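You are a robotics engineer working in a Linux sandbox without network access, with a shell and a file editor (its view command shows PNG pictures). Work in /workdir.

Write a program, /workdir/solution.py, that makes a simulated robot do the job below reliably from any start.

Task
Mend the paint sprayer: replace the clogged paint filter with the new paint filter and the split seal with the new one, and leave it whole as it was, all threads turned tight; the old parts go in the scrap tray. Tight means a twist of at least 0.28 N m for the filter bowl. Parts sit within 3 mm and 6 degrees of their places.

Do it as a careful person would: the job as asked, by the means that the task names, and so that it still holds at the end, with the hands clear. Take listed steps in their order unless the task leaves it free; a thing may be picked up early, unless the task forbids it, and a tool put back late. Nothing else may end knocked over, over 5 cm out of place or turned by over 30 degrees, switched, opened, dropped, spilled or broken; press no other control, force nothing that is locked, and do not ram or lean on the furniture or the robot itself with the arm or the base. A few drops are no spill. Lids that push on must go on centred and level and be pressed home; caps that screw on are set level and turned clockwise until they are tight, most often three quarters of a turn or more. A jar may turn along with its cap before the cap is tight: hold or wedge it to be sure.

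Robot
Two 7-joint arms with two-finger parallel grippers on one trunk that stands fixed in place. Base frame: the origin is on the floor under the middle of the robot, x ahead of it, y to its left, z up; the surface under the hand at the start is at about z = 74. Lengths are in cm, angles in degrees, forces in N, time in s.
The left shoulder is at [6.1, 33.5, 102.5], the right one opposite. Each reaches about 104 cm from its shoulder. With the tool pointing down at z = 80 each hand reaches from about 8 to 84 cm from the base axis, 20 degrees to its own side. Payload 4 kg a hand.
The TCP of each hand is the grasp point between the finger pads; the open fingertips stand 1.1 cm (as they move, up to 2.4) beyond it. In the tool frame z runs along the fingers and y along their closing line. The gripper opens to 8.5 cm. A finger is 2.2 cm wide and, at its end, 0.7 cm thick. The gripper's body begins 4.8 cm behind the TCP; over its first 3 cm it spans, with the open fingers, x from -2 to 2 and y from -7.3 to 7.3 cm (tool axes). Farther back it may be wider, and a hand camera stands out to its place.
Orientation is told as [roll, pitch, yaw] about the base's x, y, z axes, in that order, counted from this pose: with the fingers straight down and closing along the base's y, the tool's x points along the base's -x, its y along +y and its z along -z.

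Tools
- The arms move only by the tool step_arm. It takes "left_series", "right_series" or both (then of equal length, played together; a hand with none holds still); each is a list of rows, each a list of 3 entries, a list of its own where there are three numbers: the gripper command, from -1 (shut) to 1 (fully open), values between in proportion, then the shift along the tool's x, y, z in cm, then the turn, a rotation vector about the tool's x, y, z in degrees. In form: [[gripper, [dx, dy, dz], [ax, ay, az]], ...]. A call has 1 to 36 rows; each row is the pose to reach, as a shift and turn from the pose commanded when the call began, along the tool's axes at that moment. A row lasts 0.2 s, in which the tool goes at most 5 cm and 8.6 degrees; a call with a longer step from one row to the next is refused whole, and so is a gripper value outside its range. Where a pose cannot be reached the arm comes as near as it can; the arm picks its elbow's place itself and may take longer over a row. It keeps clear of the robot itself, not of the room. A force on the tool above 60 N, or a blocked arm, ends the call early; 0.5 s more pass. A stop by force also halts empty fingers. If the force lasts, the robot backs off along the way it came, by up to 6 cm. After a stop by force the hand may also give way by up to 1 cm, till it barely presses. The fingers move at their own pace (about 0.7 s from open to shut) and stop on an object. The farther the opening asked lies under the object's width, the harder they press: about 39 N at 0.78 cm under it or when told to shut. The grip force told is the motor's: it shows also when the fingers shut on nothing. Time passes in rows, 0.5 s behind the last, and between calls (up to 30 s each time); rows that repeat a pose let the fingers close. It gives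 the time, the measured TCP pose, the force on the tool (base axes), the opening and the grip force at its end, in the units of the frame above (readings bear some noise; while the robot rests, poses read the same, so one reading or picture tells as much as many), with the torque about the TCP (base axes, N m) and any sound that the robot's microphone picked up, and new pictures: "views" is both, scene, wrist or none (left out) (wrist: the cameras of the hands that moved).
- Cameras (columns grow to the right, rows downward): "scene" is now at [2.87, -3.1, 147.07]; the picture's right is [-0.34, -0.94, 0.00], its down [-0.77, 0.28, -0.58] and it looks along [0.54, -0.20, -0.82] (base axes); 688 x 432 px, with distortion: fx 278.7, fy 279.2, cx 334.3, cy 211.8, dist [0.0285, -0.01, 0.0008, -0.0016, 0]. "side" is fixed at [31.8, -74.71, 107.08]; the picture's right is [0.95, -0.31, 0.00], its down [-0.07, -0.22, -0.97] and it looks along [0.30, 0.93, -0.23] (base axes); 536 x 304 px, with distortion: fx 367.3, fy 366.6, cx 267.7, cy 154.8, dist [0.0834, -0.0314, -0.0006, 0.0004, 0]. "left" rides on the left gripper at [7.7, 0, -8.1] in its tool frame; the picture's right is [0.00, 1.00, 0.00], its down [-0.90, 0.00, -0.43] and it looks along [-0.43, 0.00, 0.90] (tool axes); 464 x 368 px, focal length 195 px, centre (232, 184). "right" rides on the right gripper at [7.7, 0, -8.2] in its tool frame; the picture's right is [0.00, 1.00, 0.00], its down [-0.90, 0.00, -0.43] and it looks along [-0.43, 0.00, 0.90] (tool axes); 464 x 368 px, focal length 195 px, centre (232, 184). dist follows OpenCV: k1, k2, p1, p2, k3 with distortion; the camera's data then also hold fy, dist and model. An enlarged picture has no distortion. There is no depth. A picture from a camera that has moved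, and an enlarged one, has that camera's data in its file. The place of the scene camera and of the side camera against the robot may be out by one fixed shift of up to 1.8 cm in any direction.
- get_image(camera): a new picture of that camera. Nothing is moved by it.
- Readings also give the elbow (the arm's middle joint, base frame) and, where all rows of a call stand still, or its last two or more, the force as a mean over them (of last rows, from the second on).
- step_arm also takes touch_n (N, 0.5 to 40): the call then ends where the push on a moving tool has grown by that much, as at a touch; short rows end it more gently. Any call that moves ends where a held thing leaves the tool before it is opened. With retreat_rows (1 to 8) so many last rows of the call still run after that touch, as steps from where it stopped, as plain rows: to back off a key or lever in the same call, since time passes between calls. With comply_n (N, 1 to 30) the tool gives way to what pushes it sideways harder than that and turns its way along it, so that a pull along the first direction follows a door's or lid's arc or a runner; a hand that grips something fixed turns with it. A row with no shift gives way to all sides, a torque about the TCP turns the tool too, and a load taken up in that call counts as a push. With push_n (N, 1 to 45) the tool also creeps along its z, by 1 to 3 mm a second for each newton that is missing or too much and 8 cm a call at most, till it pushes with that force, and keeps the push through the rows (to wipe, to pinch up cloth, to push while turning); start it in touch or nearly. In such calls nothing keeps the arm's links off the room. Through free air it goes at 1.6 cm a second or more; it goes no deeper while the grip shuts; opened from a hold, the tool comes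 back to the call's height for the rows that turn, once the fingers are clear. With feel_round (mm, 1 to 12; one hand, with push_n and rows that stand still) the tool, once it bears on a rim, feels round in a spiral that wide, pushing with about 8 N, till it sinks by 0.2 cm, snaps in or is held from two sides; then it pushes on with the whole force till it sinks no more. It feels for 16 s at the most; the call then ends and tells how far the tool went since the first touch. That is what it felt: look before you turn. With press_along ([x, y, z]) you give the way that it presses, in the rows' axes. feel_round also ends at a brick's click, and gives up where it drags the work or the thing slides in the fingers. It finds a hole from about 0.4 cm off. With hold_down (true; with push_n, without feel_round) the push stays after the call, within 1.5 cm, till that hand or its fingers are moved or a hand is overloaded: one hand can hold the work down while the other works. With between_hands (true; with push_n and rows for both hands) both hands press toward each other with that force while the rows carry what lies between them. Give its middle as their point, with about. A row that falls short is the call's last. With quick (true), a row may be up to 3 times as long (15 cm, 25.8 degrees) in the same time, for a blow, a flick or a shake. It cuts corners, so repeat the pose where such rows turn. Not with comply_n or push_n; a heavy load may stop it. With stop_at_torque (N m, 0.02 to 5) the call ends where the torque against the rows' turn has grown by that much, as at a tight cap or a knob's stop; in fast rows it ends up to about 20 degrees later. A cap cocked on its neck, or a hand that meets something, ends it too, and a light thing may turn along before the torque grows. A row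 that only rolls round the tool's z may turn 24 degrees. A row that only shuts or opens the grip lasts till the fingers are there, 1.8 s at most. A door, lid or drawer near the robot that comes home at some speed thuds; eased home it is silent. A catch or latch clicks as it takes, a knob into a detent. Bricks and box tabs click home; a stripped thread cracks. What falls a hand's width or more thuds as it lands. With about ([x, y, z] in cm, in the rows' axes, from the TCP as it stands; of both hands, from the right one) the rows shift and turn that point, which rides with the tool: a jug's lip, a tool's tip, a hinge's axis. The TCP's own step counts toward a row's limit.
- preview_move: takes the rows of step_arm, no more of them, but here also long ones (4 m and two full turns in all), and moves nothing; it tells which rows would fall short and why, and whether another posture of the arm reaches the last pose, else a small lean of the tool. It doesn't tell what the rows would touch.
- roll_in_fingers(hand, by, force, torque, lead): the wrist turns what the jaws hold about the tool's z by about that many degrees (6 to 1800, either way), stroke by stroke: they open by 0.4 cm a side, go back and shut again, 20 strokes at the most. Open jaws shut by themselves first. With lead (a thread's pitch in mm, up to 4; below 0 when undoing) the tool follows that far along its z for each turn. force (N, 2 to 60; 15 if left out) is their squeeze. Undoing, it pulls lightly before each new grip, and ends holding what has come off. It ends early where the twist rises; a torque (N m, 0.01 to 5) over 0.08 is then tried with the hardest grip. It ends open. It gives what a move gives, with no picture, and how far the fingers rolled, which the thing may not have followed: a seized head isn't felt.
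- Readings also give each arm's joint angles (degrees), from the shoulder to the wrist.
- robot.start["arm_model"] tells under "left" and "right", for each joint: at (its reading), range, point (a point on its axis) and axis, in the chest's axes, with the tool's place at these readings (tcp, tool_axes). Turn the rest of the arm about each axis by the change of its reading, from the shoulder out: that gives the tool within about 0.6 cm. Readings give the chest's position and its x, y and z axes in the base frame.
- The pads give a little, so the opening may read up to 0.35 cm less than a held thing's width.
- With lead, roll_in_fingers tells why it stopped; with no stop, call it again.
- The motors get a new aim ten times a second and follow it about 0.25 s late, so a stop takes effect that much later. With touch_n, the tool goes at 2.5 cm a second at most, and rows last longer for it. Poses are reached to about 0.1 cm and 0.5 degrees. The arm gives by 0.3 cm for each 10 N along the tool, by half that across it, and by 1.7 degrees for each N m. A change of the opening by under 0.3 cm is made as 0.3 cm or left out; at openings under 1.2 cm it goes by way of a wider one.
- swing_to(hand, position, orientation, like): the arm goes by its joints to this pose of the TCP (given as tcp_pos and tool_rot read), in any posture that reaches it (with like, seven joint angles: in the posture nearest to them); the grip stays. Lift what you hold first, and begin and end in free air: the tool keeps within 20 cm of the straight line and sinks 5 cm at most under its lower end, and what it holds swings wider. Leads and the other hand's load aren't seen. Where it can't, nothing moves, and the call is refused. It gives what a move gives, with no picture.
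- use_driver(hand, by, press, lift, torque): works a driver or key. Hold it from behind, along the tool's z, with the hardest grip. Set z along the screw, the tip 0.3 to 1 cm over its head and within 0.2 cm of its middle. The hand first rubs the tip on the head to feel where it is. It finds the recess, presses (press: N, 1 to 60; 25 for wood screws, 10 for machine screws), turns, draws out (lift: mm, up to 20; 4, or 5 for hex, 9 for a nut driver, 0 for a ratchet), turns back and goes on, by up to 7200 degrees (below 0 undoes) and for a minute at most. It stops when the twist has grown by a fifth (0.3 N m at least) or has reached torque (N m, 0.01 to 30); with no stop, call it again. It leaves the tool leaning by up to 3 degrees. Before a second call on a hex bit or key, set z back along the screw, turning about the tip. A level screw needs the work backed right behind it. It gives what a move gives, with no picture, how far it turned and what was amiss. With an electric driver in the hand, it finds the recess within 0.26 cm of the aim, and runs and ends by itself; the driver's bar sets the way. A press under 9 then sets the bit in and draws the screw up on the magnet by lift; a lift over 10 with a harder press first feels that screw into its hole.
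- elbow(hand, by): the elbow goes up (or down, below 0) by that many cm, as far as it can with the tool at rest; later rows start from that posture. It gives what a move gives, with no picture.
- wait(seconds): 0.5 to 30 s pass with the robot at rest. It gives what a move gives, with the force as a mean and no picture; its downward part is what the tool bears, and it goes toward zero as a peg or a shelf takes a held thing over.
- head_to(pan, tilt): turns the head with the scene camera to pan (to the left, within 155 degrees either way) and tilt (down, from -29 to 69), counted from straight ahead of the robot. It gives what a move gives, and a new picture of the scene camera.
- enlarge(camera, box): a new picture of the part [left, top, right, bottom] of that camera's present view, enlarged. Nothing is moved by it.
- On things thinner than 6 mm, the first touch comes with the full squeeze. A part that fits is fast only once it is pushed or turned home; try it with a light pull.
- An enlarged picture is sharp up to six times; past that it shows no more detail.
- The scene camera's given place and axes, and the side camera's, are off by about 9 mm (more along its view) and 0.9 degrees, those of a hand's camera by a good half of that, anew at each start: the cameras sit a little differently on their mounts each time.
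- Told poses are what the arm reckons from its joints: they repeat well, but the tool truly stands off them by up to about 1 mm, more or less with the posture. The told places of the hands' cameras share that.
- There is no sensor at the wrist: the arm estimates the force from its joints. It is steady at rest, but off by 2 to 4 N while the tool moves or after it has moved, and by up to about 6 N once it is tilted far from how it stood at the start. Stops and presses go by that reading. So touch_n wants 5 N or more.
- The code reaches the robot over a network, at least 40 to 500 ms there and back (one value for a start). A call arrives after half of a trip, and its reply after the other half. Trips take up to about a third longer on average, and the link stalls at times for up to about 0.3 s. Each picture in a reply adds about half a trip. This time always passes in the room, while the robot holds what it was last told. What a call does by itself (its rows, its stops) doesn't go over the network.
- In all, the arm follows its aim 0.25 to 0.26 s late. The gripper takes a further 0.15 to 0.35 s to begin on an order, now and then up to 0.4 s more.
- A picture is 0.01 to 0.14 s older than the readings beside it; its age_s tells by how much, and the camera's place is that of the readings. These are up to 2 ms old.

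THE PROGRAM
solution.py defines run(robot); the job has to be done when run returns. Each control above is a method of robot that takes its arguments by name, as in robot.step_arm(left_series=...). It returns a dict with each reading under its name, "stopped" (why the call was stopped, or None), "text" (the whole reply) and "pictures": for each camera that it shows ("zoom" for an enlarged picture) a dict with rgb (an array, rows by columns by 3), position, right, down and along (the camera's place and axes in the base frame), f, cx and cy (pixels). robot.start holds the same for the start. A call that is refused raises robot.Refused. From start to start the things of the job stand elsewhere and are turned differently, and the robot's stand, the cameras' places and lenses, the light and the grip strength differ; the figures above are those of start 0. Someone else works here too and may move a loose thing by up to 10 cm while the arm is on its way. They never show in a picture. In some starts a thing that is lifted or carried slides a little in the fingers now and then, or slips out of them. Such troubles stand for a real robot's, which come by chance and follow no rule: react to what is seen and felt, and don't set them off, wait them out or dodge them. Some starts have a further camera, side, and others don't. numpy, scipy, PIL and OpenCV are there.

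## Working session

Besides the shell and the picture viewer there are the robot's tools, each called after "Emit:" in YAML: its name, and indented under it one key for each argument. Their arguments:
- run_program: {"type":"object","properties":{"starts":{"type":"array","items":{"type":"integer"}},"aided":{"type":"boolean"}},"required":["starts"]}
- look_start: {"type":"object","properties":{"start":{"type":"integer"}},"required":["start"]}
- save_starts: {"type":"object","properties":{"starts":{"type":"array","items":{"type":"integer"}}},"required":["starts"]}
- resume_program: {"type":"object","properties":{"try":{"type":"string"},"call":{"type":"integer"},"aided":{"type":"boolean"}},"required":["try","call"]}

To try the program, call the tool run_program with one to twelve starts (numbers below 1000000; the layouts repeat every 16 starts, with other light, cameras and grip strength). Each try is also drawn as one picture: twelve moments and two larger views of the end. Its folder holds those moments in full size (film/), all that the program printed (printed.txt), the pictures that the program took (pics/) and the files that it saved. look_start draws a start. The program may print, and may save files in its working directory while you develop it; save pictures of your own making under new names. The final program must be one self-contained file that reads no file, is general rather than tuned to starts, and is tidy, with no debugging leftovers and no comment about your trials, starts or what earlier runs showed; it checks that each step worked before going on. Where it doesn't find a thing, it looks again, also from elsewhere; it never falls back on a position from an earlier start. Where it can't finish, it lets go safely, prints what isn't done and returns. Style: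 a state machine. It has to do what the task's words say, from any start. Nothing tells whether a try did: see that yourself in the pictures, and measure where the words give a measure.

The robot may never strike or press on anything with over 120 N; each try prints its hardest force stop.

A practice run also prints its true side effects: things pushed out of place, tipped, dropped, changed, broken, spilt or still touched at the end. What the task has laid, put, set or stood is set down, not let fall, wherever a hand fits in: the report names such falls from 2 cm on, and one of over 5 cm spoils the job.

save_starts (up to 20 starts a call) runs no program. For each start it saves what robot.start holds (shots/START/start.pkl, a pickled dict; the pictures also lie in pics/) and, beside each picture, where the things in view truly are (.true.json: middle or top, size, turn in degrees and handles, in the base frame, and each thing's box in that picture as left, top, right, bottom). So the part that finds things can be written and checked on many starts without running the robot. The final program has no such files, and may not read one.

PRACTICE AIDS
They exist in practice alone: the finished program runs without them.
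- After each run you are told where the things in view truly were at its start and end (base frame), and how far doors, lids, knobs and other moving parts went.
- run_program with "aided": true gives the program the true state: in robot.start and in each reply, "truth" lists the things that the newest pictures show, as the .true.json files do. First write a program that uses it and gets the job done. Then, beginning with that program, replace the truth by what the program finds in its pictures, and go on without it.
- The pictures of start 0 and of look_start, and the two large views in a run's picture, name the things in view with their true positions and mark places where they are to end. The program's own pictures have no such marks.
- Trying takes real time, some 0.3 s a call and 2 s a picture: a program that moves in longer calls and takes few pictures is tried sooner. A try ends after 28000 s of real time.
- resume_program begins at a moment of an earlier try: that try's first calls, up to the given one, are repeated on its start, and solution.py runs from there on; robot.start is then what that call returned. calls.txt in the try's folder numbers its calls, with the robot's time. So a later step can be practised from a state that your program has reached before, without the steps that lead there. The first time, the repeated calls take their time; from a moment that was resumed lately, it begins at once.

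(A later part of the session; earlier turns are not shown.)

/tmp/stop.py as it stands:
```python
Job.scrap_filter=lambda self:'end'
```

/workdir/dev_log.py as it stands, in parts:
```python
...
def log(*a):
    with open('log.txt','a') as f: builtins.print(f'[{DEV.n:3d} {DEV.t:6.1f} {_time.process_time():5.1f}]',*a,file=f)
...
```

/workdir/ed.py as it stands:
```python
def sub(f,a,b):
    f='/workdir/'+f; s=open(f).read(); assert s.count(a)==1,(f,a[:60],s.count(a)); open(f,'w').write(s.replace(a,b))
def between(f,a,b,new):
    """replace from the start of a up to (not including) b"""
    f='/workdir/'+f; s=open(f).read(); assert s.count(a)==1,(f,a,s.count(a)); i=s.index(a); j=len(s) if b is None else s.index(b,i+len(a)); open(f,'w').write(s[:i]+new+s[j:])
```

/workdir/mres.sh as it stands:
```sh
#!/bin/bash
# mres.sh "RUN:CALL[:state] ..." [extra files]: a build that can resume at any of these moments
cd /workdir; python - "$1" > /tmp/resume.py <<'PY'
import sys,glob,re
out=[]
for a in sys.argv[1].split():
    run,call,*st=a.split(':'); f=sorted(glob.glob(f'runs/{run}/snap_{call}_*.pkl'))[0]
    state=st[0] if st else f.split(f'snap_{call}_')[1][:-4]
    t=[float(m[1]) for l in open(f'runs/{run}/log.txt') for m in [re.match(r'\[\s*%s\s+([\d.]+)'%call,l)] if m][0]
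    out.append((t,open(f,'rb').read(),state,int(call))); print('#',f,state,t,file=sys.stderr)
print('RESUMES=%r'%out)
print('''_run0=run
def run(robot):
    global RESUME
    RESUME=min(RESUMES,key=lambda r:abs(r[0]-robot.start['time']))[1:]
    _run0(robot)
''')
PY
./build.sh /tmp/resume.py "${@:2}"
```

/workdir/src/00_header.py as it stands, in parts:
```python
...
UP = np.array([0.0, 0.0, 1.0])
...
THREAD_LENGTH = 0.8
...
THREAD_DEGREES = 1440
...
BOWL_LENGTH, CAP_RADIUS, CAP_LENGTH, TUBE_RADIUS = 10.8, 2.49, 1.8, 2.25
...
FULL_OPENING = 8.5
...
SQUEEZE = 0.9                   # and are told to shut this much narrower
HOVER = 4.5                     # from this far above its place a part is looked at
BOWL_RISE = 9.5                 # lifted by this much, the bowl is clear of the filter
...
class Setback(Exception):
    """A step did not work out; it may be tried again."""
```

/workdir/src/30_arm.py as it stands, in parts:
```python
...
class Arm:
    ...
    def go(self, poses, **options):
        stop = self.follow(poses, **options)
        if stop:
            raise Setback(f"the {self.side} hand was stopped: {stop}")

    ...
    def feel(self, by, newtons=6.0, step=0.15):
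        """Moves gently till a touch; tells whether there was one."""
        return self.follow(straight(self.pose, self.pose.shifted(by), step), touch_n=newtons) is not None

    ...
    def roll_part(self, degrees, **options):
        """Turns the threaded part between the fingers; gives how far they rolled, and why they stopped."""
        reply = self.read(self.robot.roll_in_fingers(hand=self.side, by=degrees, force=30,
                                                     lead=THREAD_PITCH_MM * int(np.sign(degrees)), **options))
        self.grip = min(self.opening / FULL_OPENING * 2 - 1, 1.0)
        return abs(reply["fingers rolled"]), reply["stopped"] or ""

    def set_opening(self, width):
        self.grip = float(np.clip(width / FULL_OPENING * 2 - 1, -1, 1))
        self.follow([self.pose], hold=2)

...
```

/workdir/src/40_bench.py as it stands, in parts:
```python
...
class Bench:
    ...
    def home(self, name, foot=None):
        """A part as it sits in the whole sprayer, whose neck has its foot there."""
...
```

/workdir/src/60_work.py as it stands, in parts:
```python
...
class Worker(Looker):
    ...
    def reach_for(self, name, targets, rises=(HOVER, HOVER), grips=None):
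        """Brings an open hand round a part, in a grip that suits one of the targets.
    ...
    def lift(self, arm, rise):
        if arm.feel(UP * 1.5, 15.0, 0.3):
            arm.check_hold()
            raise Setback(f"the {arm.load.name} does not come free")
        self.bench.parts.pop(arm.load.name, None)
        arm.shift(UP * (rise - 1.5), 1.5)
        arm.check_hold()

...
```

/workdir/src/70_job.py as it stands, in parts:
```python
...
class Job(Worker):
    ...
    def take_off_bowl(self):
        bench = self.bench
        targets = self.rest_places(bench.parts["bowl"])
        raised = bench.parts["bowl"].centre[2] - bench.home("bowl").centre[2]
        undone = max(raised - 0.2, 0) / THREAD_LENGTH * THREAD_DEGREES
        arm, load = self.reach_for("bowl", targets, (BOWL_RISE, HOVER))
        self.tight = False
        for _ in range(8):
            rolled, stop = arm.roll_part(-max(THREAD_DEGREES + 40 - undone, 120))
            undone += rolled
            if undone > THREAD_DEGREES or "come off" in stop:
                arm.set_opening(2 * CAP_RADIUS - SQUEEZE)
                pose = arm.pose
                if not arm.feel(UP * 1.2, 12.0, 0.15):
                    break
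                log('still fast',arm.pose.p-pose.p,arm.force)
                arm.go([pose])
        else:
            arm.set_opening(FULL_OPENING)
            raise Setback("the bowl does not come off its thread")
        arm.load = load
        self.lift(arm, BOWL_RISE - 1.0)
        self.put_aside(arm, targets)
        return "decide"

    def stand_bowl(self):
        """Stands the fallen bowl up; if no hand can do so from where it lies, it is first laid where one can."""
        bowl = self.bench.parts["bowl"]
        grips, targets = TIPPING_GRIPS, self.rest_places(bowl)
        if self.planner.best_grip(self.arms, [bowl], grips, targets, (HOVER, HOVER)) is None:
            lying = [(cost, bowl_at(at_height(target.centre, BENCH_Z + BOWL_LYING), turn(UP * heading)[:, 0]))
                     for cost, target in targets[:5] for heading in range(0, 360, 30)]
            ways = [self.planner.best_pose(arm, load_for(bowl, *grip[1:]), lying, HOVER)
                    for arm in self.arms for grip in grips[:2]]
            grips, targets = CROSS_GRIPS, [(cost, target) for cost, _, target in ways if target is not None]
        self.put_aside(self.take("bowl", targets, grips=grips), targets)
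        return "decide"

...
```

```bash
cd /workdir && cut -c1-330 runs/039_start0/log.txt | head -90; ls runs/039_start0
```

```text
[  2    2.7   0.4] STATE survey
[  6   12.1   0.7] STATE calibrate
[ 18   34.2   1.8] mount left [-0.03  0.17  0.64 -0.36  0.04  0.06] [66.48 -7.42 76.72] 6 0.017
[ 32   66.4   2.7] mount right [ 0.34 -0.26  1.16 -0.23 -0.64 -0.32] [66.54 -7.45 76.67] 6 0.035
[ 32   66.4   2.7] STATE chart
[ 37   78.6   3.4] bowl share 0.82 [58.99  5.04 90.02]
[ 49  104.0   4.8] see new filter [60.81 -2.18 78.65] [-0. -0.  1.] 1.0 2 truth ([60.7, -2.3, 77.6], 0)
[ 49  104.0   5.1] see new filter [60.6  -2.14 78.41] [ 0.02 -0.01  1.  ] 0.9 1 truth ([60.7, -2.3, 77.6], 0)
[ 49  104.0   5.4] see new filter [60.76 -1.95 78.41] [-0.01 -0.08  1.  ] 1.0 1 truth ([60.7, -2.3, 77.6], 0)
[ 49  104.0   5.4] STATE decide
[ 49  104.0   5.4] STATE find_part
[ 51  108.8   6.0] see new filter [60.65 -2.24 78.16] [0.01 0.   1.  ] 1.0 2 truth ([60.7, -2.3, 77.6], 0)
[ 53  112.5   7.1] see new filter [60.67 -2.27 77.6 ] [-0.   -0.01  1.  ] 0.98 3 truth ([60.7, -2.3, 77.6], 0)
[ 53  112.5   7.1] LOCATED new filter True [60.67 -2.27 77.6 ] [0. 0. 1.] truth ([60.7, -2.3, 77.6], 0)
[ 53  112.5   7.1] STATE decide
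[ 53  112.5   7.1] STATE take_off_bowl
[ 55  116.3   8.0] GRIP bowl left slant 0 at [58.99  5.04 89.43] lean [0. 0.] hd 60 posture [10.8 70.1 85.2 10.4] risk 0.0 part [58.99  5.04 84.6 ] truth ([59.0, 5.0, 84.6], 0)
[ 58  122.3   8.1] see bowl [58.98  5.05 84.64] [-0. -0.  1.] 0.71 1 truth ([59.0, 5.0, 84.6], 0)
[ 65  197.2   8.1] roll_in_fingers {'hand': 'left', 'by': -1480.0, 'force': 30, 'lead': -2} -> ['fingers rolled: -820.0', 'strokes: 5']
[ 66  272.6   8.1] roll_in_fingers {'hand': 'left', 'by': -660.0, 'force': 30, 'lead': -2} -> ['fingers rolled: -660.0', 'strokes: 5']
[ 70  281.9   8.1] step_arm {'views': 'none'} -> ['stopped in row 6 (left hand): the held thing left the tool; the commanded pose is now the measured one']
[ 70  281.9   8.1] PRINT take_off_bowl: the left hand was stopped: stopped in row 6 (left hand): the held thing left the tool; the commanded pose is now the measured one
[ 70  281.9   8.1] STATE recover
[ 77  297.8   8.4] STATE decide
[ 77  297.8   8.4] STATE find_part
[ 79  301.3  11.0] see bowl [59.02  5.07 85.44] [-0. -0.  1.] 0.84 2 truth ([59.0, 5.0, 85.4], 0)
[ 81  306.7  14.6] see bowl [59.07  5.07 85.44] [-0.  0.  1.] 0.85 3 truth ([59.0, 5.0, 85.4], 0)
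[ 81  306.7  14.6] LOCATED bowl True [59.07  5.07 85.44] [-0.  0.  1.] truth ([59.0, 5.0, 85.4], 0)
[ 81  306.7  14.6] STATE decide
[ 81  306.7  14.6] STATE find_part
[ 83  313.2  15.3] see new filter [60.73 -2.24 78.28] [ 0. -0.  1.] 1.0 2 truth ([60.7, -2.3, 77.6], 0)
[ 85  316.9  16.4] see new filter [60.77 -2.23 77.66] [0.01 0.   1.  ] 0.98 3 truth ([60.7, -2.3, 77.6], 0)
[ 85  316.9  16.4] LOCATED new filter True [60.77 -2.23 77.6 ] [0. 0. 1.] truth ([60.7, -2.3, 77.6], 0)
[ 85  316.9  16.4] STATE decide
[ 85  316.9  16.4] STATE take_off_bowl
[ 88  324.5  17.3] GRIP bowl left slant 0 at [59.07  5.07 90.27] lean [-0. -0.] hd 52 posture [10.6 71.3 93.9 10.2] risk 0.0 part [59.07  5.07 85.44] truth ([59.0, 5.0, 85.4], 0)
[ 91  331.1  17.4] see bowl [58.98  5.05 85.41] [-0.  0.  1.] 0.72 1 truth ([59.0, 5.0, 85.4], 0)
[ 98  355.7  17.4] roll_in_fingers {'hand': 'left', 'by': np.float64(-322.9087105080562), 'force': 30, 'lead': -2} -> ['fingers rolled: -21.0', 'strokes: 2', 'stopped: it turns too hard, or the strokes slip, at about 1.36 N m']
[ 99  370.8  17.5] roll_in_fingers {'hand': 'left', 'by': np.float64(-301.9087105080562), 'force': 30, 'lead': -2} -> ['fingers rolled: -21.0', 'strokes: 2', 'stopped: it turns too hard, or the strokes slip, at about 1.39 N m']
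[100  385.2  17.5] roll_in_fingers {'hand': 'left', 'by': np.float64(-280.9087105080562), 'force': 30, 'lead': -2} -> ['fingers rolled: -13.0', 'strokes: 2', 'stopped: it turns too hard, or the strokes slip, at about 1.38 N m']
[101  400.1  17.5] roll_in_fingers {'hand': 'left', 'by': np.float64(-267.9087105080562), 'force': 30, 'lead': -2} -> ['fingers rolled: -21.0', 'strokes: 2', 'stopped: it turns too hard, or the strokes slip, at about 1.36 N m']
[102  414.5  17.5] roll_in_fingers {'hand': 'left', 'by': np.float64(-246.90871050805617), 'force': 30, 'lead': -2} -> ['fingers rolled: -14.0', 'strokes: 2', 'stopped: it turns too hard, or the strokes slip, at about 1.37 N m']
[103  429.1  17.5] roll_in_fingers {'hand': 'left', 'by': np.float64(-232.90871050805617), 'force': 30, 'lead': -2} -> ['fingers rolled: -20.0', 'strokes: 2', 'stopped: it turns too hard, or the strokes slip, at about 1.34 N m']
[104  443.5  17.5] roll_in_fingers {'hand': 'left', 'by': np.float64(-212.90871050805617), 'force': 30, 'lead': -2} -> ['fingers rolled: -21.0', 'strokes: 2', 'stopped: it turns too hard, or the strokes slip, at about 1.37 N m']
[105  457.8  17.5] roll_in_fingers {'hand': 'left', 'by': np.float64(-191.90871050805617), 'force': 30, 'lead': -2} -> ['fingers rolled: -14.0', 'strokes: 2', 'stopped: it turns too hard, or the strokes slip, at about 1.37 N m']
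[106  460.0  17.5] PRINT take_off_bowl: the bowl does not come off its thread
[106  460.0  17.5] STATE recover
[111  471.7  17.7] STATE decide
[111  471.7  17.7] STATE find_part
[113  475.5  20.2] see bowl [59.17  5.12 85.44] [-0.03 -0.01  1.  ] 0.82 2 truth ([59.0, 5.0, 85.4], 0)
[115  480.8  23.9] see bowl [59.05  5.05 85.46] [-0.  0.  1.] 0.8 4 truth ([59.0, 5.0, 85.4], 0)
[115  480.8  23.9] LOCATED bowl True [59.05  5.05 85.46] [-0.  0.  1.] truth ([59.0, 5.0, 85.4], 0)
[115  480.8  23.9] STATE decide
[115  480.8  23.9] STATE find_part
[117  487.5  24.6] see new filter [60.72 -2.24 78.37] [ 0. -0.  1.] 1.0 2 truth ([60.7, -2.3, 77.6], 0)
[119  491.1  25.6] see new filter [60.77 -2.23 77.66] [0.01 0.   1.  ] 0.98 3 truth ([60.7, -2.3, 77.6], 0)
[119  491.1  25.6] LOCATED new filter True [60.77 -2.23 77.6 ] [0. 0. 1.] truth ([60.7, -2.3, 77.6], 0)
[119  491.1  25.6] STATE decide
[119  491.1  25.6] STATE take_off_bowl
[122  498.7  26.6] GRIP bowl left slant 0 at [59.05  5.05 90.29] lean [-0. -0.] hd 53 posture [10.5 71.4 92.3 10.3] risk 0.0 part [59.05  5.05 85.46] truth ([59.0, 5.0, 85.4], 0)
[125  505.6  26.7] see bowl [58.96  5.05 85.42] [-0. -0.  1.] 0.74 1 truth ([59.0, 5.0, 85.4], 0)
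[133  531.3  26.7] roll_in_fingers {'hand': 'left', 'by': np.float64(-287.28302877916235), 'force': 30, 'lead': -2} -> ['fingers rolled: -13.0', 'strokes: 2', 'stopped: it turns too hard, or the strokes slip, at about 1.35 N m']
[134  545.8  26.7] roll_in_fingers {'hand': 'left', 'by': np.float64(-274.28302877916235), 'force': 30, 'lead': -2} -> ['fingers rolled: -21.0', 'strokes: 2', 'stopped: it turns too hard, or the strokes slip, at about 1.35 N m']
[135  560.7  26.7] roll_in_fingers {'hand': 'left', 'by': np.float64(-253.28302877916235), 'force': 30, 'lead': -2} -> ['fingers rolled: -20.0', 'strokes: 2', 'stopped: it turns too hard, or the strokes slip, at about 1.35 N m']
[136  575.3  26.7] roll_in_fingers {'hand': 'left', 'by': np.float64(-233.28302877916235), 'force': 30, 'lead': -2} -> ['fingers rolled: -21.0', 'strokes: 2', 'stopped: it turns too hard, or the strokes slip, at about 1.36 N m']
[137  589.4  26.7] roll_in_fingers {'hand': 'left', 'by': np.float64(-212.28302877916235), 'force': 30, 'lead': -2} -> ['fingers rolled: -14.0', 'strokes: 2', 'stopped: it turns too hard, or the strokes slip, at about 1.37 N m']
[138  603.9  26.7] roll_in_fingers {'hand': 'left', 'by': np.float64(-198.28302877916235), 'force': 30, 'lead': -2} -> ['fingers rolled: -21.0', 'strokes: 2', 'stopped: it turns too hard, or the strokes slip, at about 1.33 N m']
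[139  618.8  26.7] roll_in_fingers {'hand': 'left', 'by': np.float64(-177.28302877916235), 'force': 30, 'lead': -2} -> ['fingers rolled: -21.0', 'strokes: 2', 'stopped: it turns too hard, or the strokes slip, at about 1.38 N m']
[140  633.4  26.7] roll_in_fingers {'hand': 'left', 'by': np.float64(-156.28302877916235), 'force': 30, 'lead': -2} -> ['fingers rolled: -14.0', 'strokes: 2', 'stopped: it turns too hard, or the strokes slip, at about 1.35 N m']
[141  635.3  26.7] PRINT take_off_bowl: the bowl does not come off its thread
[141  635.3  26.7] STATE recover
[146  646.9  27.0] STATE decide
[146  646.9  27.0] STATE find_part
[148  651.2  29.3] see bowl [59.04  5.07 85.42] [-0. -0.  1.] 0.87 2 truth ([59.0, 5.0, 85.4], 0)
[150  657.2  32.5] see bowl [59.05  5.05 85.45] [-0.  0.  1.] 0.81 3 truth ([59.0, 5.0, 85.4], 0)
[150  657.2  32.5] LOCATED bowl True [59.05  5.05 85.45] [-0.  0.  1.] truth ([59.0, 5.0, 85.4], 0)
[150  657.2  32.5] STATE decide
[150  657.2  32.5] STATE find_part
[152  663.3  33.2] see new filter [60.75 -2.21 78.32] [-0. -0.  1.] 1.0 2 truth ([60.7, -2.3, 77.6], 0)
[154  667.7  34.2] see new filter [60.76 -2.22 77.67] [0.01 0.   1.  ] 0.98 3 truth ([60.7, -2.3, 77.6], 0)
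[154  667.7  34.2] LOCATED new filter True [60.76 -2.22 77.6 ] [0. 0. 1.] truth ([60.7, -2.3, 77.6], 0)
[154  667.7  34.2] STATE decide
[154  667.7  34.2] STATE take_off_bowl
[157  675.4  35.0] GRIP bowl left slant 0 at [59.05  5.05 90.28] lean [-0. -0.] hd 55 posture [10.5 71.4 90.6 10.3] risk 0.0 part [59.05  5.05 85.45] truth ([59.0, 5.0, 85.4], 0)
[160  682.0  35.1] see bowl [58.96  5.05 85.41] [-0. -0.  1.] 0.68 1 truth ([59.0, 5.0, 85.4], 0)
[163  701.4  35.1] roll_in_fingers {'hand': 'left', 'by': np.float64(-311.83718395083633), 'force': 30, 'lead': -2} -> ['fingers rolled: -22.0', 'strokes: 2', 'stopped: it turns too hard, or the strokes slip, at about 1.37 N m']
[164  715.4  35.1] roll_in_fingers {'hand': 'left', 'by': np.float64(-289.83718395083633), 'force': 30, 'lead': -2} -> ['fingers rolled: -14.0', 'strokes: 2', 'stopped: it turns too hard, or the strokes slip, at about 1.35 N m']
[165  729.7  35.1] roll_in_fingers {'hand': 'left', 'by': np.float64(-275.83718395083633), 'force': 30, 'lead': -2} -> ['fingers rolled: -21.0', 'strokes: 2', 'stopped: it turns too hard, or the strokes slip, at about 1.37 N m']
[166  744.5  35.2] roll_in_fingers {'hand': 'left', 'by': np.float64(-254.83718395083633), 'force': 30, 'lead': -2} -> ['fingers rolled: -21.0', 'strokes: 2', 'stopped: it turns too hard, or the strokes slip, at about 1.35 N m']
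[167  758.9  35.2] roll_in_fingers {'hand': 'left', 'by': np.float64(-233.83718395083633), 'force': 30, 'lead': -2} -> ['fingers rolled: -20.0', 'strokes: 2', 'stopped: it turns too hard, or the strokes slip, at about 1.36 N m']
calls.txt
film
film.png
log.txt
pics
printed.txt
snap_106_recover.pkl
snap_111_find_part.pkl
snap_115_find_part.pkl
snap_119_take_off_bowl.pkl
snap_141_recover.pkl
snap_146_find_part.pkl
snap_150_find_part.pkl
snap_154_take_off_bowl.pkl
snap_171_recover.pkl
snap_176_find_part.pkl
snap_180_find_part.pkl
snap_184_give_up.pkl
snap_32_chart.pkl
snap_49_find_part.pkl
snap_53_take_off_bowl.pkl
snap_6_calibrate.pkl
snap_70_recover.pkl
snap_77_find_part.pkl
snap_81_find_part.pkl
snap_85_take_off_bowl.pkl
solution.py
views.jsonl
```

```bash
cd /workdir && cat src/20_vision.py src/50_find.py
```

```text
# ---------------------------------------------------------------- pictures

class View:
    """A picture and its camera; mount is the camera's measured offset from its told pose."""

    def __init__(self, picture, mount=None):
        self.rgb = picture["rgb"]
        self.blockers = []
        self.told = Pose(picture["position"], Rotation.from_matrix(
            np.column_stack([picture["right"], picture["down"], picture["along"]])).as_matrix())
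        self.focal = np.array([picture["f"], picture.get("fy", picture["f"])], float)
        self.centre = np.array([picture["cx"], picture["cy"]], float) - 0.5
        self.dist = picture.get("dist")
        self.layers = {}
        self.remount(np.zeros(6) if mount is None else mount)

    def remount(self, mount):
        self.pose = Pose(self.told.to_world(mount[:3]), self.told.R @ turn(mount[3:]))

    def project(self, points):
        local = self.pose.to_local(points)
        xy = local[..., :2] / np.maximum(local[..., 2:], 0.5)
        if self.dist is not None:
            k1, k2, p1, p2, k3 = self.dist
            x, y = xy[..., 0], xy[..., 1]
            r2 = np.minimum(x * x + y * y, 3.0)
            gain = 1 + r2 * (k1 + r2 * (k2 + r2 * k3))
            xy = np.stack([x * gain + 2 * p1 * x * y + p2 * (r2 + 2 * x * x),
                           y * gain + 2 * p2 * x * y + p1 * (r2 + 2 * y * y)], -1)
        return xy * self.focal + self.centre

    def ray(self, pixels):
        xy = (np.asarray(pixels, float) - self.centre) / self.focal
        if self.dist is not None:
            xy = cv2.undistortPoints(xy.reshape(-1, 1, 2), np.eye(3),
                                     np.asarray(self.dist, float)).reshape(xy.shape)
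        return unit(np.concatenate([xy, np.ones_like(xy[..., :1])], -1)) @ self.pose.R.T

    def on_level(self, pixels, z):
        ray = self.ray(pixels)
        return self.pose.p + ray * (z - self.pose.p[2]) / np.minimum(ray[..., 2:], -0.02)

    def inside(self, pixels, border=1.0):
        height, width = self.rgb.shape[:2]
        return ((pixels >= border) & (pixels <= np.array([width, height]) - 1 - border)).all(-1)

    def scale_at(self, point):
        """Pixels to a centimetre."""
        return self.focal[0] / max(self.pose.to_local(point)[2], 1.0)

    def sees(self, points):
        return self.inside(self.project(points)) & in_sight(self.pose.p, points, self.blockers)

    def patches(self, hue, cooling=0.0):
        """The patches of a hue; cooling takes that much of a warm cast out of the picture first."""
        low, high, saturation, brightness = HUES[hue]
        rgb = cv2.GaussianBlur(self.rgb * np.float32([1 - cooling, 1, 1 + cooling]), (0, 0), 1.0)
        h, s, v = cv2.split(cv2.cvtColor(rgb, cv2.COLOR_RGB2HSV))
        return blobs(((h - low) % 360 <= high - low) & (s >= saturation) & (v >= brightness))

    def slopes(self, blur):
        """How the blurred colour changes to the right and downward."""
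        if blur not in self.layers:
            smooth = cv2.GaussianBlur(self.layer("colour"), (0, 0), blur)
            self.layers[blur] = [cv2.Sobel(smooth, cv2.CV_32F, dx, 1 - dx) * (blur + 1) / 8 for dx in (1, 0)]
        return self.layers[blur]

    def layer(self, name):
        """How much each pixel has of a hue or a shade, or its logarithmic colour."""
        if name not in self.layers:
            rgb = cv2.GaussianBlur(self.rgb.astype(np.float32), (0, 0), 0.8)
            r, g, b = cv2.split(rgb)
            total = r + g + b + 30
            self.layers[name] = {
                "orange": lambda: (r - b) / total,
                "red": lambda: (r - np.maximum(g, b)) / total,
                "green": lambda: (g - r) / total,
                "blue": lambda: (b - r) / total,
                "pale": lambda: np.log(rgb.min(2) + 20),
                "dark": lambda: -np.log(rgb.max(2) + 20),
                "colour": lambda: np.log(rgb + 20),
            }[name]()
        return self.layers[name]


def sample(image, pixels):
    pixels = np.asarray(pixels, np.float32)
    flat = pixels.reshape(len(pixels), -1, 2)
    values = cv2.remap(image, flat[..., 0], flat[..., 1], cv2.INTER_LINEAR, borderMode=cv2.BORDER_REPLICATE)
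    return values.reshape(pixels.shape[:-1] + image.shape[2:])


def circle_edge(centre, axis, radius, count=72):
    """An edge is (points, tangents, directions out of the thing, which points show)."""
    points, out = rim(centre, axis, radius, count)
    return points, np.cross(axis, out), out, np.ones(count, bool)


def cylinder_edge(eye, centre, axis, radius, length, count=72, side_count=6):
    """The outline of a cylinder as the eye sees it."""
    parts = []
    for end in (1, -1):
        points, tangents, out, _ = circle_edge(centre + end * axis * length / 2, axis, radius, count)
        sight = unit(eye - points)
        face, wall = end * sight @ axis, np.sum(sight * out, 1)
        parts.append((points, tangents, out + end * axis, (face * wall < 0) & (np.abs(wall) > 0.03)))
    return join_edges(parts + [side_edges(eye, centre, axis, radius, length, side_count)])


def side_edges(eye, centre, axis, radius, length, count):
    """The two straight lines of that outline."""
    across = (eye - centre) - axis * np.dot(eye - centre, axis)
    near = min(radius / max(np.linalg.norm(across), 1e-6), 1.0)
    steps, parts = np.linspace(-0.4, 0.4, count)[:, None] * length * axis, []
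    for side in (1, -1):
        out = near * unit(across) + side * np.sqrt(1 - near ** 2) * np.cross(axis, unit(across))
        parts.append((centre + radius * out + steps, np.tile(axis, (count, 1)),
                      np.tile(out, (count, 1)), np.full(count, near < 0.8)))
    return join_edges(parts)


def box_edge(eye, box, rounding=0.1):
    """The outline of a box with rounded edges as the eye sees it."""
    eye, core, parts = box.pose.to_local(eye), box.half - rounding, []
    for k, pair in itertools.product(range(3), itertools.product((1, -1), repeat=2)):
        along, signs = np.eye(3)[k], np.insert(pair, k, 0)
        across = eye * (1 - along) - core * signs
        near = min(rounding / np.linalg.norm(across), 1.0)
        aside = np.cross(along, unit(across))
        out = near * unit(across) + np.sqrt(1 - near ** 2) * aside * np.sign(aside @ signs)
        count = int(3 * core[k])
        points = core * signs + rounding * out + np.linspace(-0.8, 0.8, count)[:, None] * core[k] * along
        parts.append((box.pose.to_world(points), np.tile(box.pose.R[:, k], (count, 1)),
                      np.tile(box.pose.R @ out, (count, 1)), np.full(count, (out * signs).min() > -0.02)))
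    return join_edges(parts)


def join_edges(parts):
    return tuple(np.concatenate(column) for column in zip(*parts))


def edge_in_view(view, edge):
    """Pixels of an edge, their outward normals, and which of them can be seen."""
    points, tangents, out, shown = edge
    pixels = view.project(points)
    along = unit(view.project(points + 0.01 * tangents) - pixels)
    normals = np.column_stack([along[:, 1], -along[:, 0]])
    flip = np.sum(normals * (view.project(points + 0.01 * out) - pixels), 1) < 0
    normals[flip] *= -1
    return pixels, normals, shown & view.inside(pixels, 3)


def nearest_steps(view, layer, pixels, normals, reach):
    """Along each normal, the offset to the best step in the layer, and that step's height.

    In a layer of one hue or shade only steps that fall outward count."""
    reach = int(np.ceil(reach)) + 2
    offsets = np.arange(-reach - 1, reach + 2)
    along = np.column_stack([-normals[:, 1], normals[:, 0]])
    line = pixels[:, None] + offsets[None, :, None] * normals[:, None]
    profile = sum(sample(view.layer(layer), line + k * along[:, None]) for k in (-2, -1, 0, 1, 2)) / 5
    slope = profile[:, :-2] - profile[:, 2:]
    slope = np.linalg.norm(slope, axis=2) / np.sqrt(3) if slope.ndim == 3 else np.maximum(slope, 0)
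    offsets = offsets[1:-1]
    peak = (slope[:, 1:-1] >= slope[:, :-2]) & (slope[:, 1:-1] > slope[:, 2:])
    merit = np.sqrt(slope[:, 1:-1]) * peak * np.exp(-0.7 * (offsets[1:-1] / reach) ** 2)
    rows, best = np.arange(len(pixels)), merit.argmax(1) + 1
    before, top, after = slope[rows, best - 1], slope[rows, best], slope[rows, best + 1]
    fine = 0.5 * (before - after) / np.minimum(before - 2 * top + after, -1e-9)
    return offsets[best] + np.clip(fine, -1, 1), top * (merit.max(1) > 0)


def trace_edge(view, layer, edge, reach_cm):
    """The picture's steps near an edge: (indices, pixels, normals, number of points in sight)."""
    pixels, normals, shown = edge_in_view(view, edge)
    index = np.flatnonzero(shown)
    index = index[view.sees(edge[0][index])]
    if len(index) == 0:
        return index, pixels[index], normals[index], 0
    reach = max(reach_cm * view.scale_at(edge[0].mean(0)), 1.5)
    offset, height = nearest_steps(view, layer, pixels[index], normals[index], reach)
    keep = height > max(LEAST_STEP[layer], 0.2 * np.percentile(height, 75))
    found = pixels[index] + offset[:, None] * normals[index]
    return index[keep], found[keep], normals[index][keep], len(index)


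def fit_edges(views, layer, model, guess, spread, reaches=(0.4, 0.2, 0.1, 0.05)):
    """Moves the numbers of model(numbers, view) -> edge till it lies on the pictures' steps.

    spread is how far each number may stray from its guess. Gives the numbers, and for each
    view the share of the edge that the picture bears out."""
    guess, spread = np.asarray(guess, float), np.asarray(spread, float)
    numbers = guess.copy()

    def misses(x, traces):
        edges = [model(x, view) for view in views]
        return [np.sum((view.project(edge[0][index]) - found) * normals, 1)
                for view, edge, (index, found, normals, _) in zip(views, edges, traces)]

    for reach in reaches:
        traces = [trace_edge(view, layer, model(numbers, view), reach) for view in views]
        slack = [max(0.7, 0.25 * reach * view.scale_at(model(numbers, view)[0].mean(0))) for view in views]
        for _ in range(4):
            miss = misses(numbers, traces)
            weight = np.concatenate([1 / (1 + (m / s) ** 2) / s ** 2 for m, s in zip(miss, slack)]) / 4
            miss = np.concatenate(miss)
            slopes = np.column_stack([(np.concatenate(misses(numbers + step, traces)) - miss) / 1e-4
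                                      for step in 1e-4 * np.eye(len(numbers))])
            numbers = numbers - np.linalg.solve(
                slopes.T @ (slopes * weight[:, None]) + np.diag(spread ** -2),
                slopes.T @ (miss * weight) + (numbers - guess) / spread ** 2)
    shares = [np.sum(np.abs(m) < 2.2 * s) / max(trace[3], 20)
              for m, s, trace in zip(misses(numbers, traces), slack, traces)]
    return numbers, np.array(shares)


def match_edge(view, edge, shifts, blur_cm):
    """How well the picture's steps follow the edge when it is moved by each of the shifts."""
    points, tangents, out, shown = edge
    if not shown.any():
        return np.zeros(len(shifts))
    _, normals, _ = edge_in_view(view, (points + shifts.mean(0), tangents, out, shown))
    points, normals = points[shown], normals[shown]
    blur = max(blur_cm * view.scale_at(points[0] + shifts.mean(0)), 0.5)
    slopes = view.slopes(round(blur, 1))
    scores = []
    for chunk in np.array_split(shifts, len(shifts) // 2000 + 1):
        pixels = view.project(chunk[:, None] + points)
        gx, gy = (sample(slope, pixels) for slope in slopes)
        nx, ny = normals[:, :1], normals[:, 1:]
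        across, along = np.linalg.norm(gx * nx + gy * ny, axis=2), np.linalg.norm(gx * ny - gy * nx, axis=2)
        step = np.maximum(across - along, 0) * view.inside(pixels)
        scores.append(np.mean(step / (step + 0.1), axis=1))
    return np.concatenate(scores)


def level_grid(half, step):
    ticks = np.arange(-half, half + step / 2, step)
    return np.array([(x, y, 0.0) for x in ticks for y in ticks])


def blobs(mask, least=6):
    """The pixels of each patch of the mask, the largest first."""
    count, labels, stats, _ = cv2.connectedComponentsWithStats(mask.astype(np.uint8))
    order = sorted(range(1, count), key=lambda i: -stats[i, cv2.CC_STAT_AREA])[:25]
    return [np.argwhere(labels == i)[:, ::-1].astype(float) for i in order if stats[i, cv2.CC_STAT_AREA] >= least]


def footprint(view, pixels, z):
    """The rectangle that pixels cover on a level: middle, long side, short side, heading of the long side."""
    hull = cv2.convexHull(pixels.astype(np.float32))[:, 0]
    (x, y), (a, b), heading = cv2.minAreaRect(view.on_level(hull, z)[:, :2].astype(np.float32))
    return np.array([x, y, z]), max(a, b), min(a, b), heading + (90 if b > a else 0)

# ---------------------------------------------------------------- spotting the parts

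def level_map(view, image, centre, half, step):
    """The image laid out on the level of centre, with the place of each cell and whether it shows."""
    ticks = np.arange(-half, half + step / 2, step)
    places = centre + np.stack(np.meshgrid(ticks, ticks, [0.0], indexing="ij"), -1)[:, :, 0]
    pixels = view.project(places)
    return sample(image, pixels), places, view.inside(pixels)


def spot_shape(view, layer, near, half, step, zones, headings=(0,)):
    """The (place, heading)s within half of near at which a level shape stands out, the best first.

    zones(x, y) gives the shape piece by piece: a mask of its inside, then masks of what lies beside it."""
    image, places, shown = level_map(view, view.layer(layer), near, half + 3, step)
    ticks = np.arange(-28, 29) * step
    grid = np.stack(np.meshgrid(ticks, ticks, [0.0], indexing="ij"), -1)[:, :, 0]

    def mean_over(mask):
        return cv2.filter2D(image, -1, (mask / mask.sum()).astype(np.float32))

    scores = []
    for heading in headings:
        local = grid @ turn(UP * heading)
        steps = [mean_over(inside) - np.max([mean_over(mask) for mask in beside], axis=0)
                 for inside, *beside in zones(local[..., 0], local[..., 1])]
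        scores.append(np.sort(steps, axis=0)[1:5].mean(0) * shown)
    score, best = np.max(scores, axis=0), np.array(headings)[np.argmax(scores, axis=0)]
    peak = (score >= cv2.dilate(score, np.ones((21, 21)))) & (score > LEAST_CONTRAST[layer])
    order = np.argsort(-score[peak])[:4]
    return list(zip(places[peak][order], best[peak][order]))


def ring_zones(x, y):
    radius, sector = np.hypot(x, y), np.floor(np.arctan2(y, x) / np.pi * 4) % 8
    return [[(radius > low) & (radius < high) & (sector == k) for low, high in ((1.55, 2.0), (0.6, 1.2), (2.35, 2.8))]
            for k in range(8)]


def bar_zones(length, width):
    def zones(x, y):
        along, across = np.abs(x) - length / 2, np.abs(y) - width / 2
        core, third = (along < -0.2) & (across < -0.2), np.floor(3 * x / length + 1.5)
        sides = [[core & (third == k), (third == k) & (across > 0.5) & (across < 1.2) & (y * side > 0)]
                 for k in range(3) for side in (1, -1)]
        return sides + [[core & (third == k), (across < -0.2) & (along > 0.6) & (along < 1.4) & (x * (k - 1) > 0)]
                        for k in (0, 2)]
    return zones


def spot_rings(view, name, near, half):
    """Guesses for a seal that lies level, its middle at the height of near."""
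    spots = spot_shape(view, PART_LAYERS[name], near + UP * SEAL_THICKNESS / 2, half, 0.16, ring_zones)
    return [seal_at(name, at_height(place, near[2])) for place, _ in spots]


def spot_new_filter(view):
    """Guesses for the new filter, standing or lying, from the blue patches of its caps."""
    patches = [patch for patch in view.patches("blue")[:5]
               if len(patch) > 0.25 * view.scale_at(view.on_level(patch[0], BENCH_Z)) ** 2]
    guesses = []
    for patch in patches:
        middle = cv2.minEnclosingCircle(cv2.convexHull(patch.astype(np.float32))[:, 0])[0]
        top = view.on_level(middle, BENCH_Z + FILTER_LENGTH)
        guesses.append(filter_at("new filter", top - UP * (FILTER_LENGTH - FILTER_CAP) / 2))
    for one, other in itertools.combinations(patches, 2):
        a, b = (view.on_level(patch.mean(0), BENCH_Z + FILTER_RADIUS + 0.3) for patch in (one, other))
        if abs(flat_distance(a, b) - (FILTER_LENGTH - FILTER_CAP)) < 1.2:
            guesses.append(filter_at("new filter", at_height((a + b) / 2, BENCH_Z + FILTER_RADIUS), b - a))
    return guesses


def spot_bowl(view, near, half):
    """Guesses for the bowl: standing, from its round cap; lying, from its pale tube."""
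    top, _ = find_disc(view, at_height(near, BENCH_Z + BOWL_LENGTH), CAP_RIMS[:2], half, 0.25)
    guesses = [bowl_at(top - UP * BOWL_LENGTH / 2)]
    for place, heading in spot_shape(view, "pale", at_height(near, BENCH_Z + BOWL_LYING), half, 0.25,
                                     bar_zones(BOWL_LENGTH - CAP_LENGTH, 2 * TUBE_RADIUS), range(0, 180, 12)):
        for way in (turn(UP * heading)[:, 0], -turn(UP * heading)[:, 0]):
            guesses.append(max((bowl_at(place + shift * way, way) for shift in np.arange(-2.4, 4.0, 0.3)),
                               key=lambda bowl: shading_of(view, bowl)))
    return guesses


def spot_part(view, name, near, half):
    """Guesses for a part that has come to rest on the bench within half of near."""
    if name == "new filter":
        return spot_new_filter(view)
    if name == "old filter":
        spots = spot_shape(view, "pale", at_height(near, BENCH_Z + 1.5), half, 0.25,
                           bar_zones(FILTER_LENGTH, 2 * FILTER_RADIUS), range(0, 180, 12))
        return [filter_at(name, place, turn(UP * heading)[:, 0]) for place, heading in spots]
    if name == "bowl":
        return spot_bowl(view, near, half)
    return spot_rings(view, name, at_height(near, BENCH_Z + 0.6), half)


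# ---------------------------------------------------------------- measuring the parts

def ring_edge(eye, seal):
    return cylinder_edge(eye, seal.centre, seal.axis, SEAL_RADIUS, SEAL_OUTLINE, side_count=1)


def caps_edge(eye, part):
    """The edges of the new filter's two coloured caps."""
    parts = []
    for end in (1, -1):
        axis = end * part.axis
        inner = part.end(end) - axis * FILTER_CAP
        points, tangents, out, _ = circle_edge(inner, axis, FILTER_RADIUS if (eye - inner) @ axis > 0 else MESH_RADIUS, 48)
        parts.append((points, tangents, 0.2 * out - axis, np.sum(unit(eye - points) * out, 1) > 0.1))
        points, tangents, out, shown = cylinder_edge(eye, part.end(end) - axis * (FILTER_CAP + FILTER_BEVEL) / 2, axis,
                                                     FILTER_RADIUS, FILTER_CAP - FILTER_BEVEL, 48, 5)
        parts.append((points, tangents, out, shown & ((points - part.end(end)) @ axis > 0.02 - FILTER_CAP)))
    return join_edges(parts)


def rod_edge(eye, part):
    """The outline of the old filter."""
    return cylinder_edge(eye, part.centre, part.axis, FILTER_RADIUS - 0.02, FILTER_LENGTH - FILTER_BEVEL, 40, 24)


def bowl_edge(eye, bowl, rims):
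    """These rims of the bowl, as an eye above its cap sees them."""
    parts = []
    for radius, depth in rims:
        points, tangents, out, _ = circle_edge(bowl.end(1) - depth * bowl.axis, bowl.axis, radius, 60)
        sight = unit(eye - points)
        rise, facing = sight @ bowl.axis, np.sum(sight * out, 1)
        if depth < 1.0:
            shown = (depth == 0) | (facing + rise > 0.1)
        else:
            shown = (facing > 0.03) & (radius + facing / rise * (depth - 1.8) > CAP_RADIUS - 0.05)
        parts.append((points, tangents, out, shown))
    return join_edges(parts)


def flank_edge(eye, bowl):
    """The edges of the bowl as an eye at its side sees them."""
    parts = []
    for radius, start, end in BOWL_STEPS:
        middle = bowl.end(1) - bowl.axis * (start + end) / 2
        parts.append(side_edges(eye, middle, bowl.axis, radius, end - start, int(3 * (end - start))))
        for sign in (1, -1) if radius > TUBE_RADIUS else ():
            points, tangents, out, _ = circle_edge(middle + sign * bowl.axis * (end - start) / 2, bowl.axis, radius, 40)
            parts.append((points, tangents, out + sign * bowl.axis, np.sum(unit(eye - points) * out, 1) > 0.2))
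    return join_edges(parts)


def measure_bowl(view, bowl, half, rise, tilt):
    """The bowl fitted near a guess, and the share of its rims that show.

    Its top is sought within half to the sides and rise in height; tilt is how far its axis may stray."""
    frame = frame_about(bowl.axis)

    def bowl_of(x):
        axis = turn(frame[:, :2] @ x[3:]) @ bowl.axis
        return bowl_at(x[:3] - axis * BOWL_LENGTH / 2, axis)

    def cap_of(x, _=None):
        return bowl_edge(view.pose.p, bowl_of(x), CAP_RIMS)

    def whole_of(x, _=None):
        return bowl_edge(view.pose.p, bowl_of(x), CAP_RIMS + COLLAR_RIMS)

    numbers, spread = np.array([*bowl.end(1), 0, 0]), [half, half, rise, tilt, tilt]
    points, tangents, out, shown = cap_of(numbers)
    shifts = level_grid(half + rise, 0.08) @ frame.T
    numbers[:3] += shifts[match_edge(view, (points, tangents, out, shown & view.sees(points)), shifts, 0.06).argmax()]
    numbers, _ = fit_edges([view], "colour", cap_of, numbers, spread, (0.15, 0.1, 0.06))
    if tilt >= 1:
        leans = [np.array([*numbers[:3], *lean[:2]]) for lean in level_grid(tilt, 1.0)]
        numbers = max(leans, key=lambda x: match_edge(view, whole_of(x), np.zeros((1, 3)), 0.08)[0])
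    numbers, shares = fit_edges([view], "colour", whole_of, numbers, spread, (0.12, 0.06))
    return bowl_of(numbers), shares[0]


def shading_of(view, bowl):
    """How well the shades suit the bowl: from the side, a dark cap on a pale tube; from above, an even face."""
    top, sight = bowl.end(1), unit(view.pose.p - bowl.end(1))
    if angle_between(sight, bowl.axis) < 50:
        face = np.concatenate([rim(top, bowl.axis, radius, 16)[0] for radius in (0.6, 1.2, 1.8)])
        face = face[view.sees(face)]
        return 1 - 2 * np.ptp(np.percentile(sample(view.layer("dark"), view.project(face)), (10, 90))) if len(face) else 0
    out = rim(top, bowl.axis, 1.0, 36)[1]
    out = out[np.argsort(-out @ sight)[:9]]
    cap, tube = (sample(view.layer("dark"), view.project([top - depth * bowl.axis + radius * out for depth in depths]))
                 for radius, depths in ((CAP_RADIUS, (0.6, 1.0, 1.4)), (TUBE_RADIUS, np.arange(2.5, 7.1, 0.5))))
    return 1.5 * np.median(cap.min(0) - tube.max(0) - tube.std(0))


def cracks_of(view, seal):
    """How clearly the three pale cracks of the old seal show; one of them may be hidden."""
    face = rim(seal.end(1), seal.axis, SEAL_RADIUS - 0.25, 120)[0]
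    shade = sample(view.layer("pale"), view.project(face))
    ridge = shade - np.maximum(np.roll(shade, 4), np.roll(shade, -4))
    ridge = np.max([np.roll(ridge, k) for k in (-1, 0, 1)], axis=0)
    return np.sort(ridge.reshape(3, -1), axis=0)[1].max()


def fit_part(view, part, edge_of, spread, reaches):
    """A part fitted near a guess, and the share of its edges that show.

    spread is for its place (x, y, z), its lean and its swing to the side."""
    lean = unit(np.cross(UP, part.axis + [1e-6, 0, 0]))
    pivots = np.column_stack([lean, np.cross(part.axis, lean)])

    def part_of(x):
        return part.placed(x[:3], turn(pivots @ x[3:]) @ part.axis)

    numbers, shares = fit_edges([view], PART_LAYERS[part.name], lambda x, _: edge_of(view.pose.p, part_of(x)),
                                [*part.centre, 0, 0], spread, reaches)
    return part_of(numbers), shares[0]


def measure_part(view, part, loose):
    """The part as it shows near a guess, and the share of its edges that show.

    Unless loose, the guess's height and lean are trusted."""
    upright = part.axis[2] > 0.5
    if part.name == "bowl" and angle_between(view.pose.p - part.end(1), part.axis) < 60:
        fits = [measure_bowl(view, part, 0.7, 0.1, 0.01)]
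        fits += [measure_bowl(view, part.placed(part.centre + UP * rise, part.axis), 0.4, 0.25, 6.0)
                 for rise in ((-0.8, -0.4, 0.0, 0.4) if loose else ())]
        return max(fits, key=lambda fit: fit[1])
    edge_of = {"new filter": caps_edge, "old filter": rod_edge, "bowl": flank_edge}.get(part.name, ring_edge)
    if part.name == "bowl" and loose:
        part, _ = fit_part(view, part, edge_of, [1.0, 1.0, 0.05, 0.4, 10.0], (1.2, 0.8))
    fits = [fit_part(view, part, edge_of, [0.6, 0.6, rise, lean, lean if upright else 8.0], (0.6, 0.3, 0.15, 0.08, 0.05))
            for rise, lean in ([(0.6, 8.0), (0.6, 0.4)] if loose else [(0.05, 0.4)])]
    if part.name == "old filter" and upright:
        top, score = find_disc(view, part.end(1), ((FILTER_RADIUS, 0), (FILTER_BORE, 0)), 0.6, 0.06)
        if score > 0.6:
            return part.placed(top - part.axis * FILTER_LENGTH / 2, part.axis), score
    return max(fits, key=lambda fit: fit[1])
```

```bash
cd /workdir && sed -n 60,75p runs/039_start0/calls.txt | cut -c1-220; cat runs/039_start0/printed.txt | tail -12; cat ed.py; cat devlib.py
```

```text
60 125.5 s step_arm
61 126.8 s step_arm
62 128.2 s step_arm
63 131.1 s step_arm
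64 132.4 s step_arm
65 197.2 s roll_in_fingers
66 272.6 s roll_in_fingers
67 275.1 s step_arm
68 278.0 s step_arm
69 280.1 s step_arm
70 281.9 s step_arm
71 283.2 s step_arm
72 285.3 s step_arm
73 291.2 s step_arm
74 293.6 s step_arm
75 294.9 s step_arm
take_off_bowl: the left hand was stopped: stopped in row 6 (left hand): the held thing left the tool; the commanded pose is now the measured one
take_off_bowl: the bowl does not come off its thread
take_off_bowl: the bowl does not come off its thread
take_off_bowl: the bowl does not come off its thread
Not done: the clogged filter is not in the tray; the split seal is not in the tray; the new seal is not fitted; the new filter is not fitted; the bowl is not tight.
def sub(f,a,b):
    f='/workdir/'+f; s=open(f).read(); assert s.count(a)==1,(f,a[:60],s.count(a)); open(f,'w').write(s.replace(a,b))
def between(f,a,b,new):
    """replace from the start of a up to (not including) b"""
    f='/workdir/'+f; s=open(f).read(); assert s.count(a)==1,(f,a,s.count(a)); i=s.index(a); j=len(s) if b is None else s.index(b,i+len(a)); open(f,'w').write(s[:i]+new+s[j:])
import pickle, json, glob, os, sys, time
from PIL import Image
for _f in sorted(glob.glob('/workdir/src/*.py')): exec(compile(open(_f).read(),_f,'exec'))
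np.set_printoptions(precision=2,suppress=True,linewidth=170)
def draw(img,v,P,col=(0,255,0),s=1):
    for u in v.project(P):
        if np.all(np.abs(u)<5000): cv2.circle(img,(int(round(((u[0]+.5)*s-.5)*16)),int(round(((u[1]+.5)*s-.5)*16))),10,col,-1,cv2.LINE_AA,4)
def big(v,s): return cv2.resize(v.rgb,None,fx=s,fy=s,interpolation=cv2.INTER_CUBIC)
def show(ims,cols,name='/tmp/m.png'):
    h=max(i.shape[0] for i in ims); w=max(i.shape[1] for i in ims)
    W=np.zeros((h*((len(ims)+cols-1)//cols),w*cols,3),np.uint8)
    for k,i in enumerate(ims): W[(k//cols)*h:(k//cols)*h+i.shape[0],(k%cols)*w:(k%cols)*w+i.shape[1]]=i
    cv2.imwrite(name,W[...,::-1])
def wirebox(img,v,b,col=(255,255,0),s=1):
    C=b.pose.to_world(np.array(list(itertools.product(*zip(-b.half,b.half)))))
    if (v.pose.to_local(C)[:,2]<1).any(): return
    U=(v.project(C)+.5)*s-.5
    for i in range(8):
        for k in (1,2,4):
            if not i&k: cv2.line(img,tuple(np.round(U[i]).astype(int).tolist()),tuple(np.round(U[i|k]).astype(int).tolist()),col,1,cv2.LINE_AA)
def load(path):
    j=json.load(open(path+'.json')); j['rgb']=np.array(Image.open(path+'.png').convert('RGB'))
    for k in ('position','right','down','along'): j[k]=np.array(j[k])
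    return j
def truth_of(i):
    seen={}
    for f in glob.glob(f'/workdir/shots/{i}/pics/*.true.json'):
        for t in json.load(open(f))['things']:
            if 'centre' in t: seen[t['name']]=t
    return seen

def views_of_run(d, tag=None):
    """Views of a run, rebuilt with their mounts."""
    js=[(f[:-5],json.load(open(f))) for f in sorted(glob.glob(d+'/pics/*.json')) if 'true' not in f and 'scene' not in f and 'side' not in f]
    out=[]; k=0
    for l in open(d+'/views.jsonl'):
        r=json.loads(l)
        while k<len(js) and not (np.allclose(js[k][1]['position'],r['pos'],atol=.02) and abs(js[k][1]['f']-r['f'])<.2 and not js[k][0].endswith(('000_left','000_right'))): k+=1
        if k==len(js): break
        name=js[k][0]; k+=1
        if tag and tag not in r['tag']: continue
        v=View(load(name),np.array(r['mount'])); v.tool=Pose(*r['tool']); v.hand=hand_boxes(v.tool,r['opening']); v.blockers=list(v.hand); v.r=r; v.name=name; v.truth=r['truth']
        out.append(v)
    return out
def crop(img,u,half):
    x,y=int(u[0]),int(u[1]); p=cv2.copyMakeBorder(img,half,half,half,half,0); return p[max(y,0):max(y,0)+2*half,max(x,0):max(x,0)+2*half]
def small(im,s): return cv2.resize(im,None,fx=s,fy=s,interpolation=cv2.INTER_AREA)
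RUNS=['runs/016_start4']+sorted(glob.glob('runs/017_start*'),key=lambda d:int(d.split('start')[1]))
log=print
_tr=lambda n:None
def vw(r,m):
    v=View(r['pic'],m); v.tool=Pose(r['p'],Rotation.from_euler('xyz',r['rot'],degrees=True).as_matrix()@FINGERS_DOWN); v.hand=hand_boxes(v.tool,r['w']); v.blockers=list(v.hand); return v

def _live(o,memo):
    if isinstance(o,dict) and '__cls' in o:
        if id(o) not in memo:
            x=memo[id(o)]=object.__new__(globals()[o['__cls']]); x.__dict__.update({k:_live(v,memo) for k,v in o.items() if k!='__cls'})
        return memo[id(o)]
    if isinstance(o,dict): return {k:_live(v,memo) for k,v in o.items()}
    if isinstance(o,(list,tuple)): return type(o)(_live(v,memo) for v in o)
    return o
def snap(f):
    job=object.__new__(Job); job.__dict__.update(_live(pickle.load(open(f,'rb')),{})); return job
```

```bash
cd /workdir && cp -r src src_bak_039 && python - <<'E'
from ed import *
between('src/70_job.py','        raised = bench.parts["bowl"].centre[2] - bench.home','        arm.load = load\n        self.lift(arm, BOWL_RISE - 1.0)','''        raised = bench.parts["bowl"].centre[2] - bench.home("bowl").centre[2]
        arm, load = self.reach_for("bowl", targets, (BOWL_RISE, HOVER))
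        self.tight = False
        self.unscrew(arm, max(raised - 0.2, 0) / THREAD_LENGTH * THREAD_DEGREES)
''')
sub('src/70_job.py','''    def stand_bowl(self):''','''    def unscrew(self, arm, undone):
        """Undoes the bowl, already undone by so many degrees, till it follows a light pull."""
        may_be_free = undone > THREAD_DEGREES / 2
        for _ in range(8):
            if may_be_free:
                arm.set_opening(2 * CAP_RADIUS - SQUEEZE)
                pose = arm.pose
                if not arm.feel(UP * 1.2, 12.0, 0.15):
                    return
                log('still fast',arm.pose.p-pose.p,arm.force)
                arm.go([pose])
            rolled, stop = arm.roll_part(-max(THREAD_DEGREES + 40 - undone, 120))
            undone += rolled
            may_be_free = undone > THREAD_DEGREES or bool(stop)
        arm.set_opening(FULL_OPENING)
        raise Setback("the bowl does not come off its thread")

    def stand_bowl(self):''')
E
./mres.sh "039_start0:85" /tmp/stop.py
```

```text
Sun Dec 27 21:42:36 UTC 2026# runs/039_start0/snap_85_take_off_bowl.pkl take_off_bowl 316.9
```

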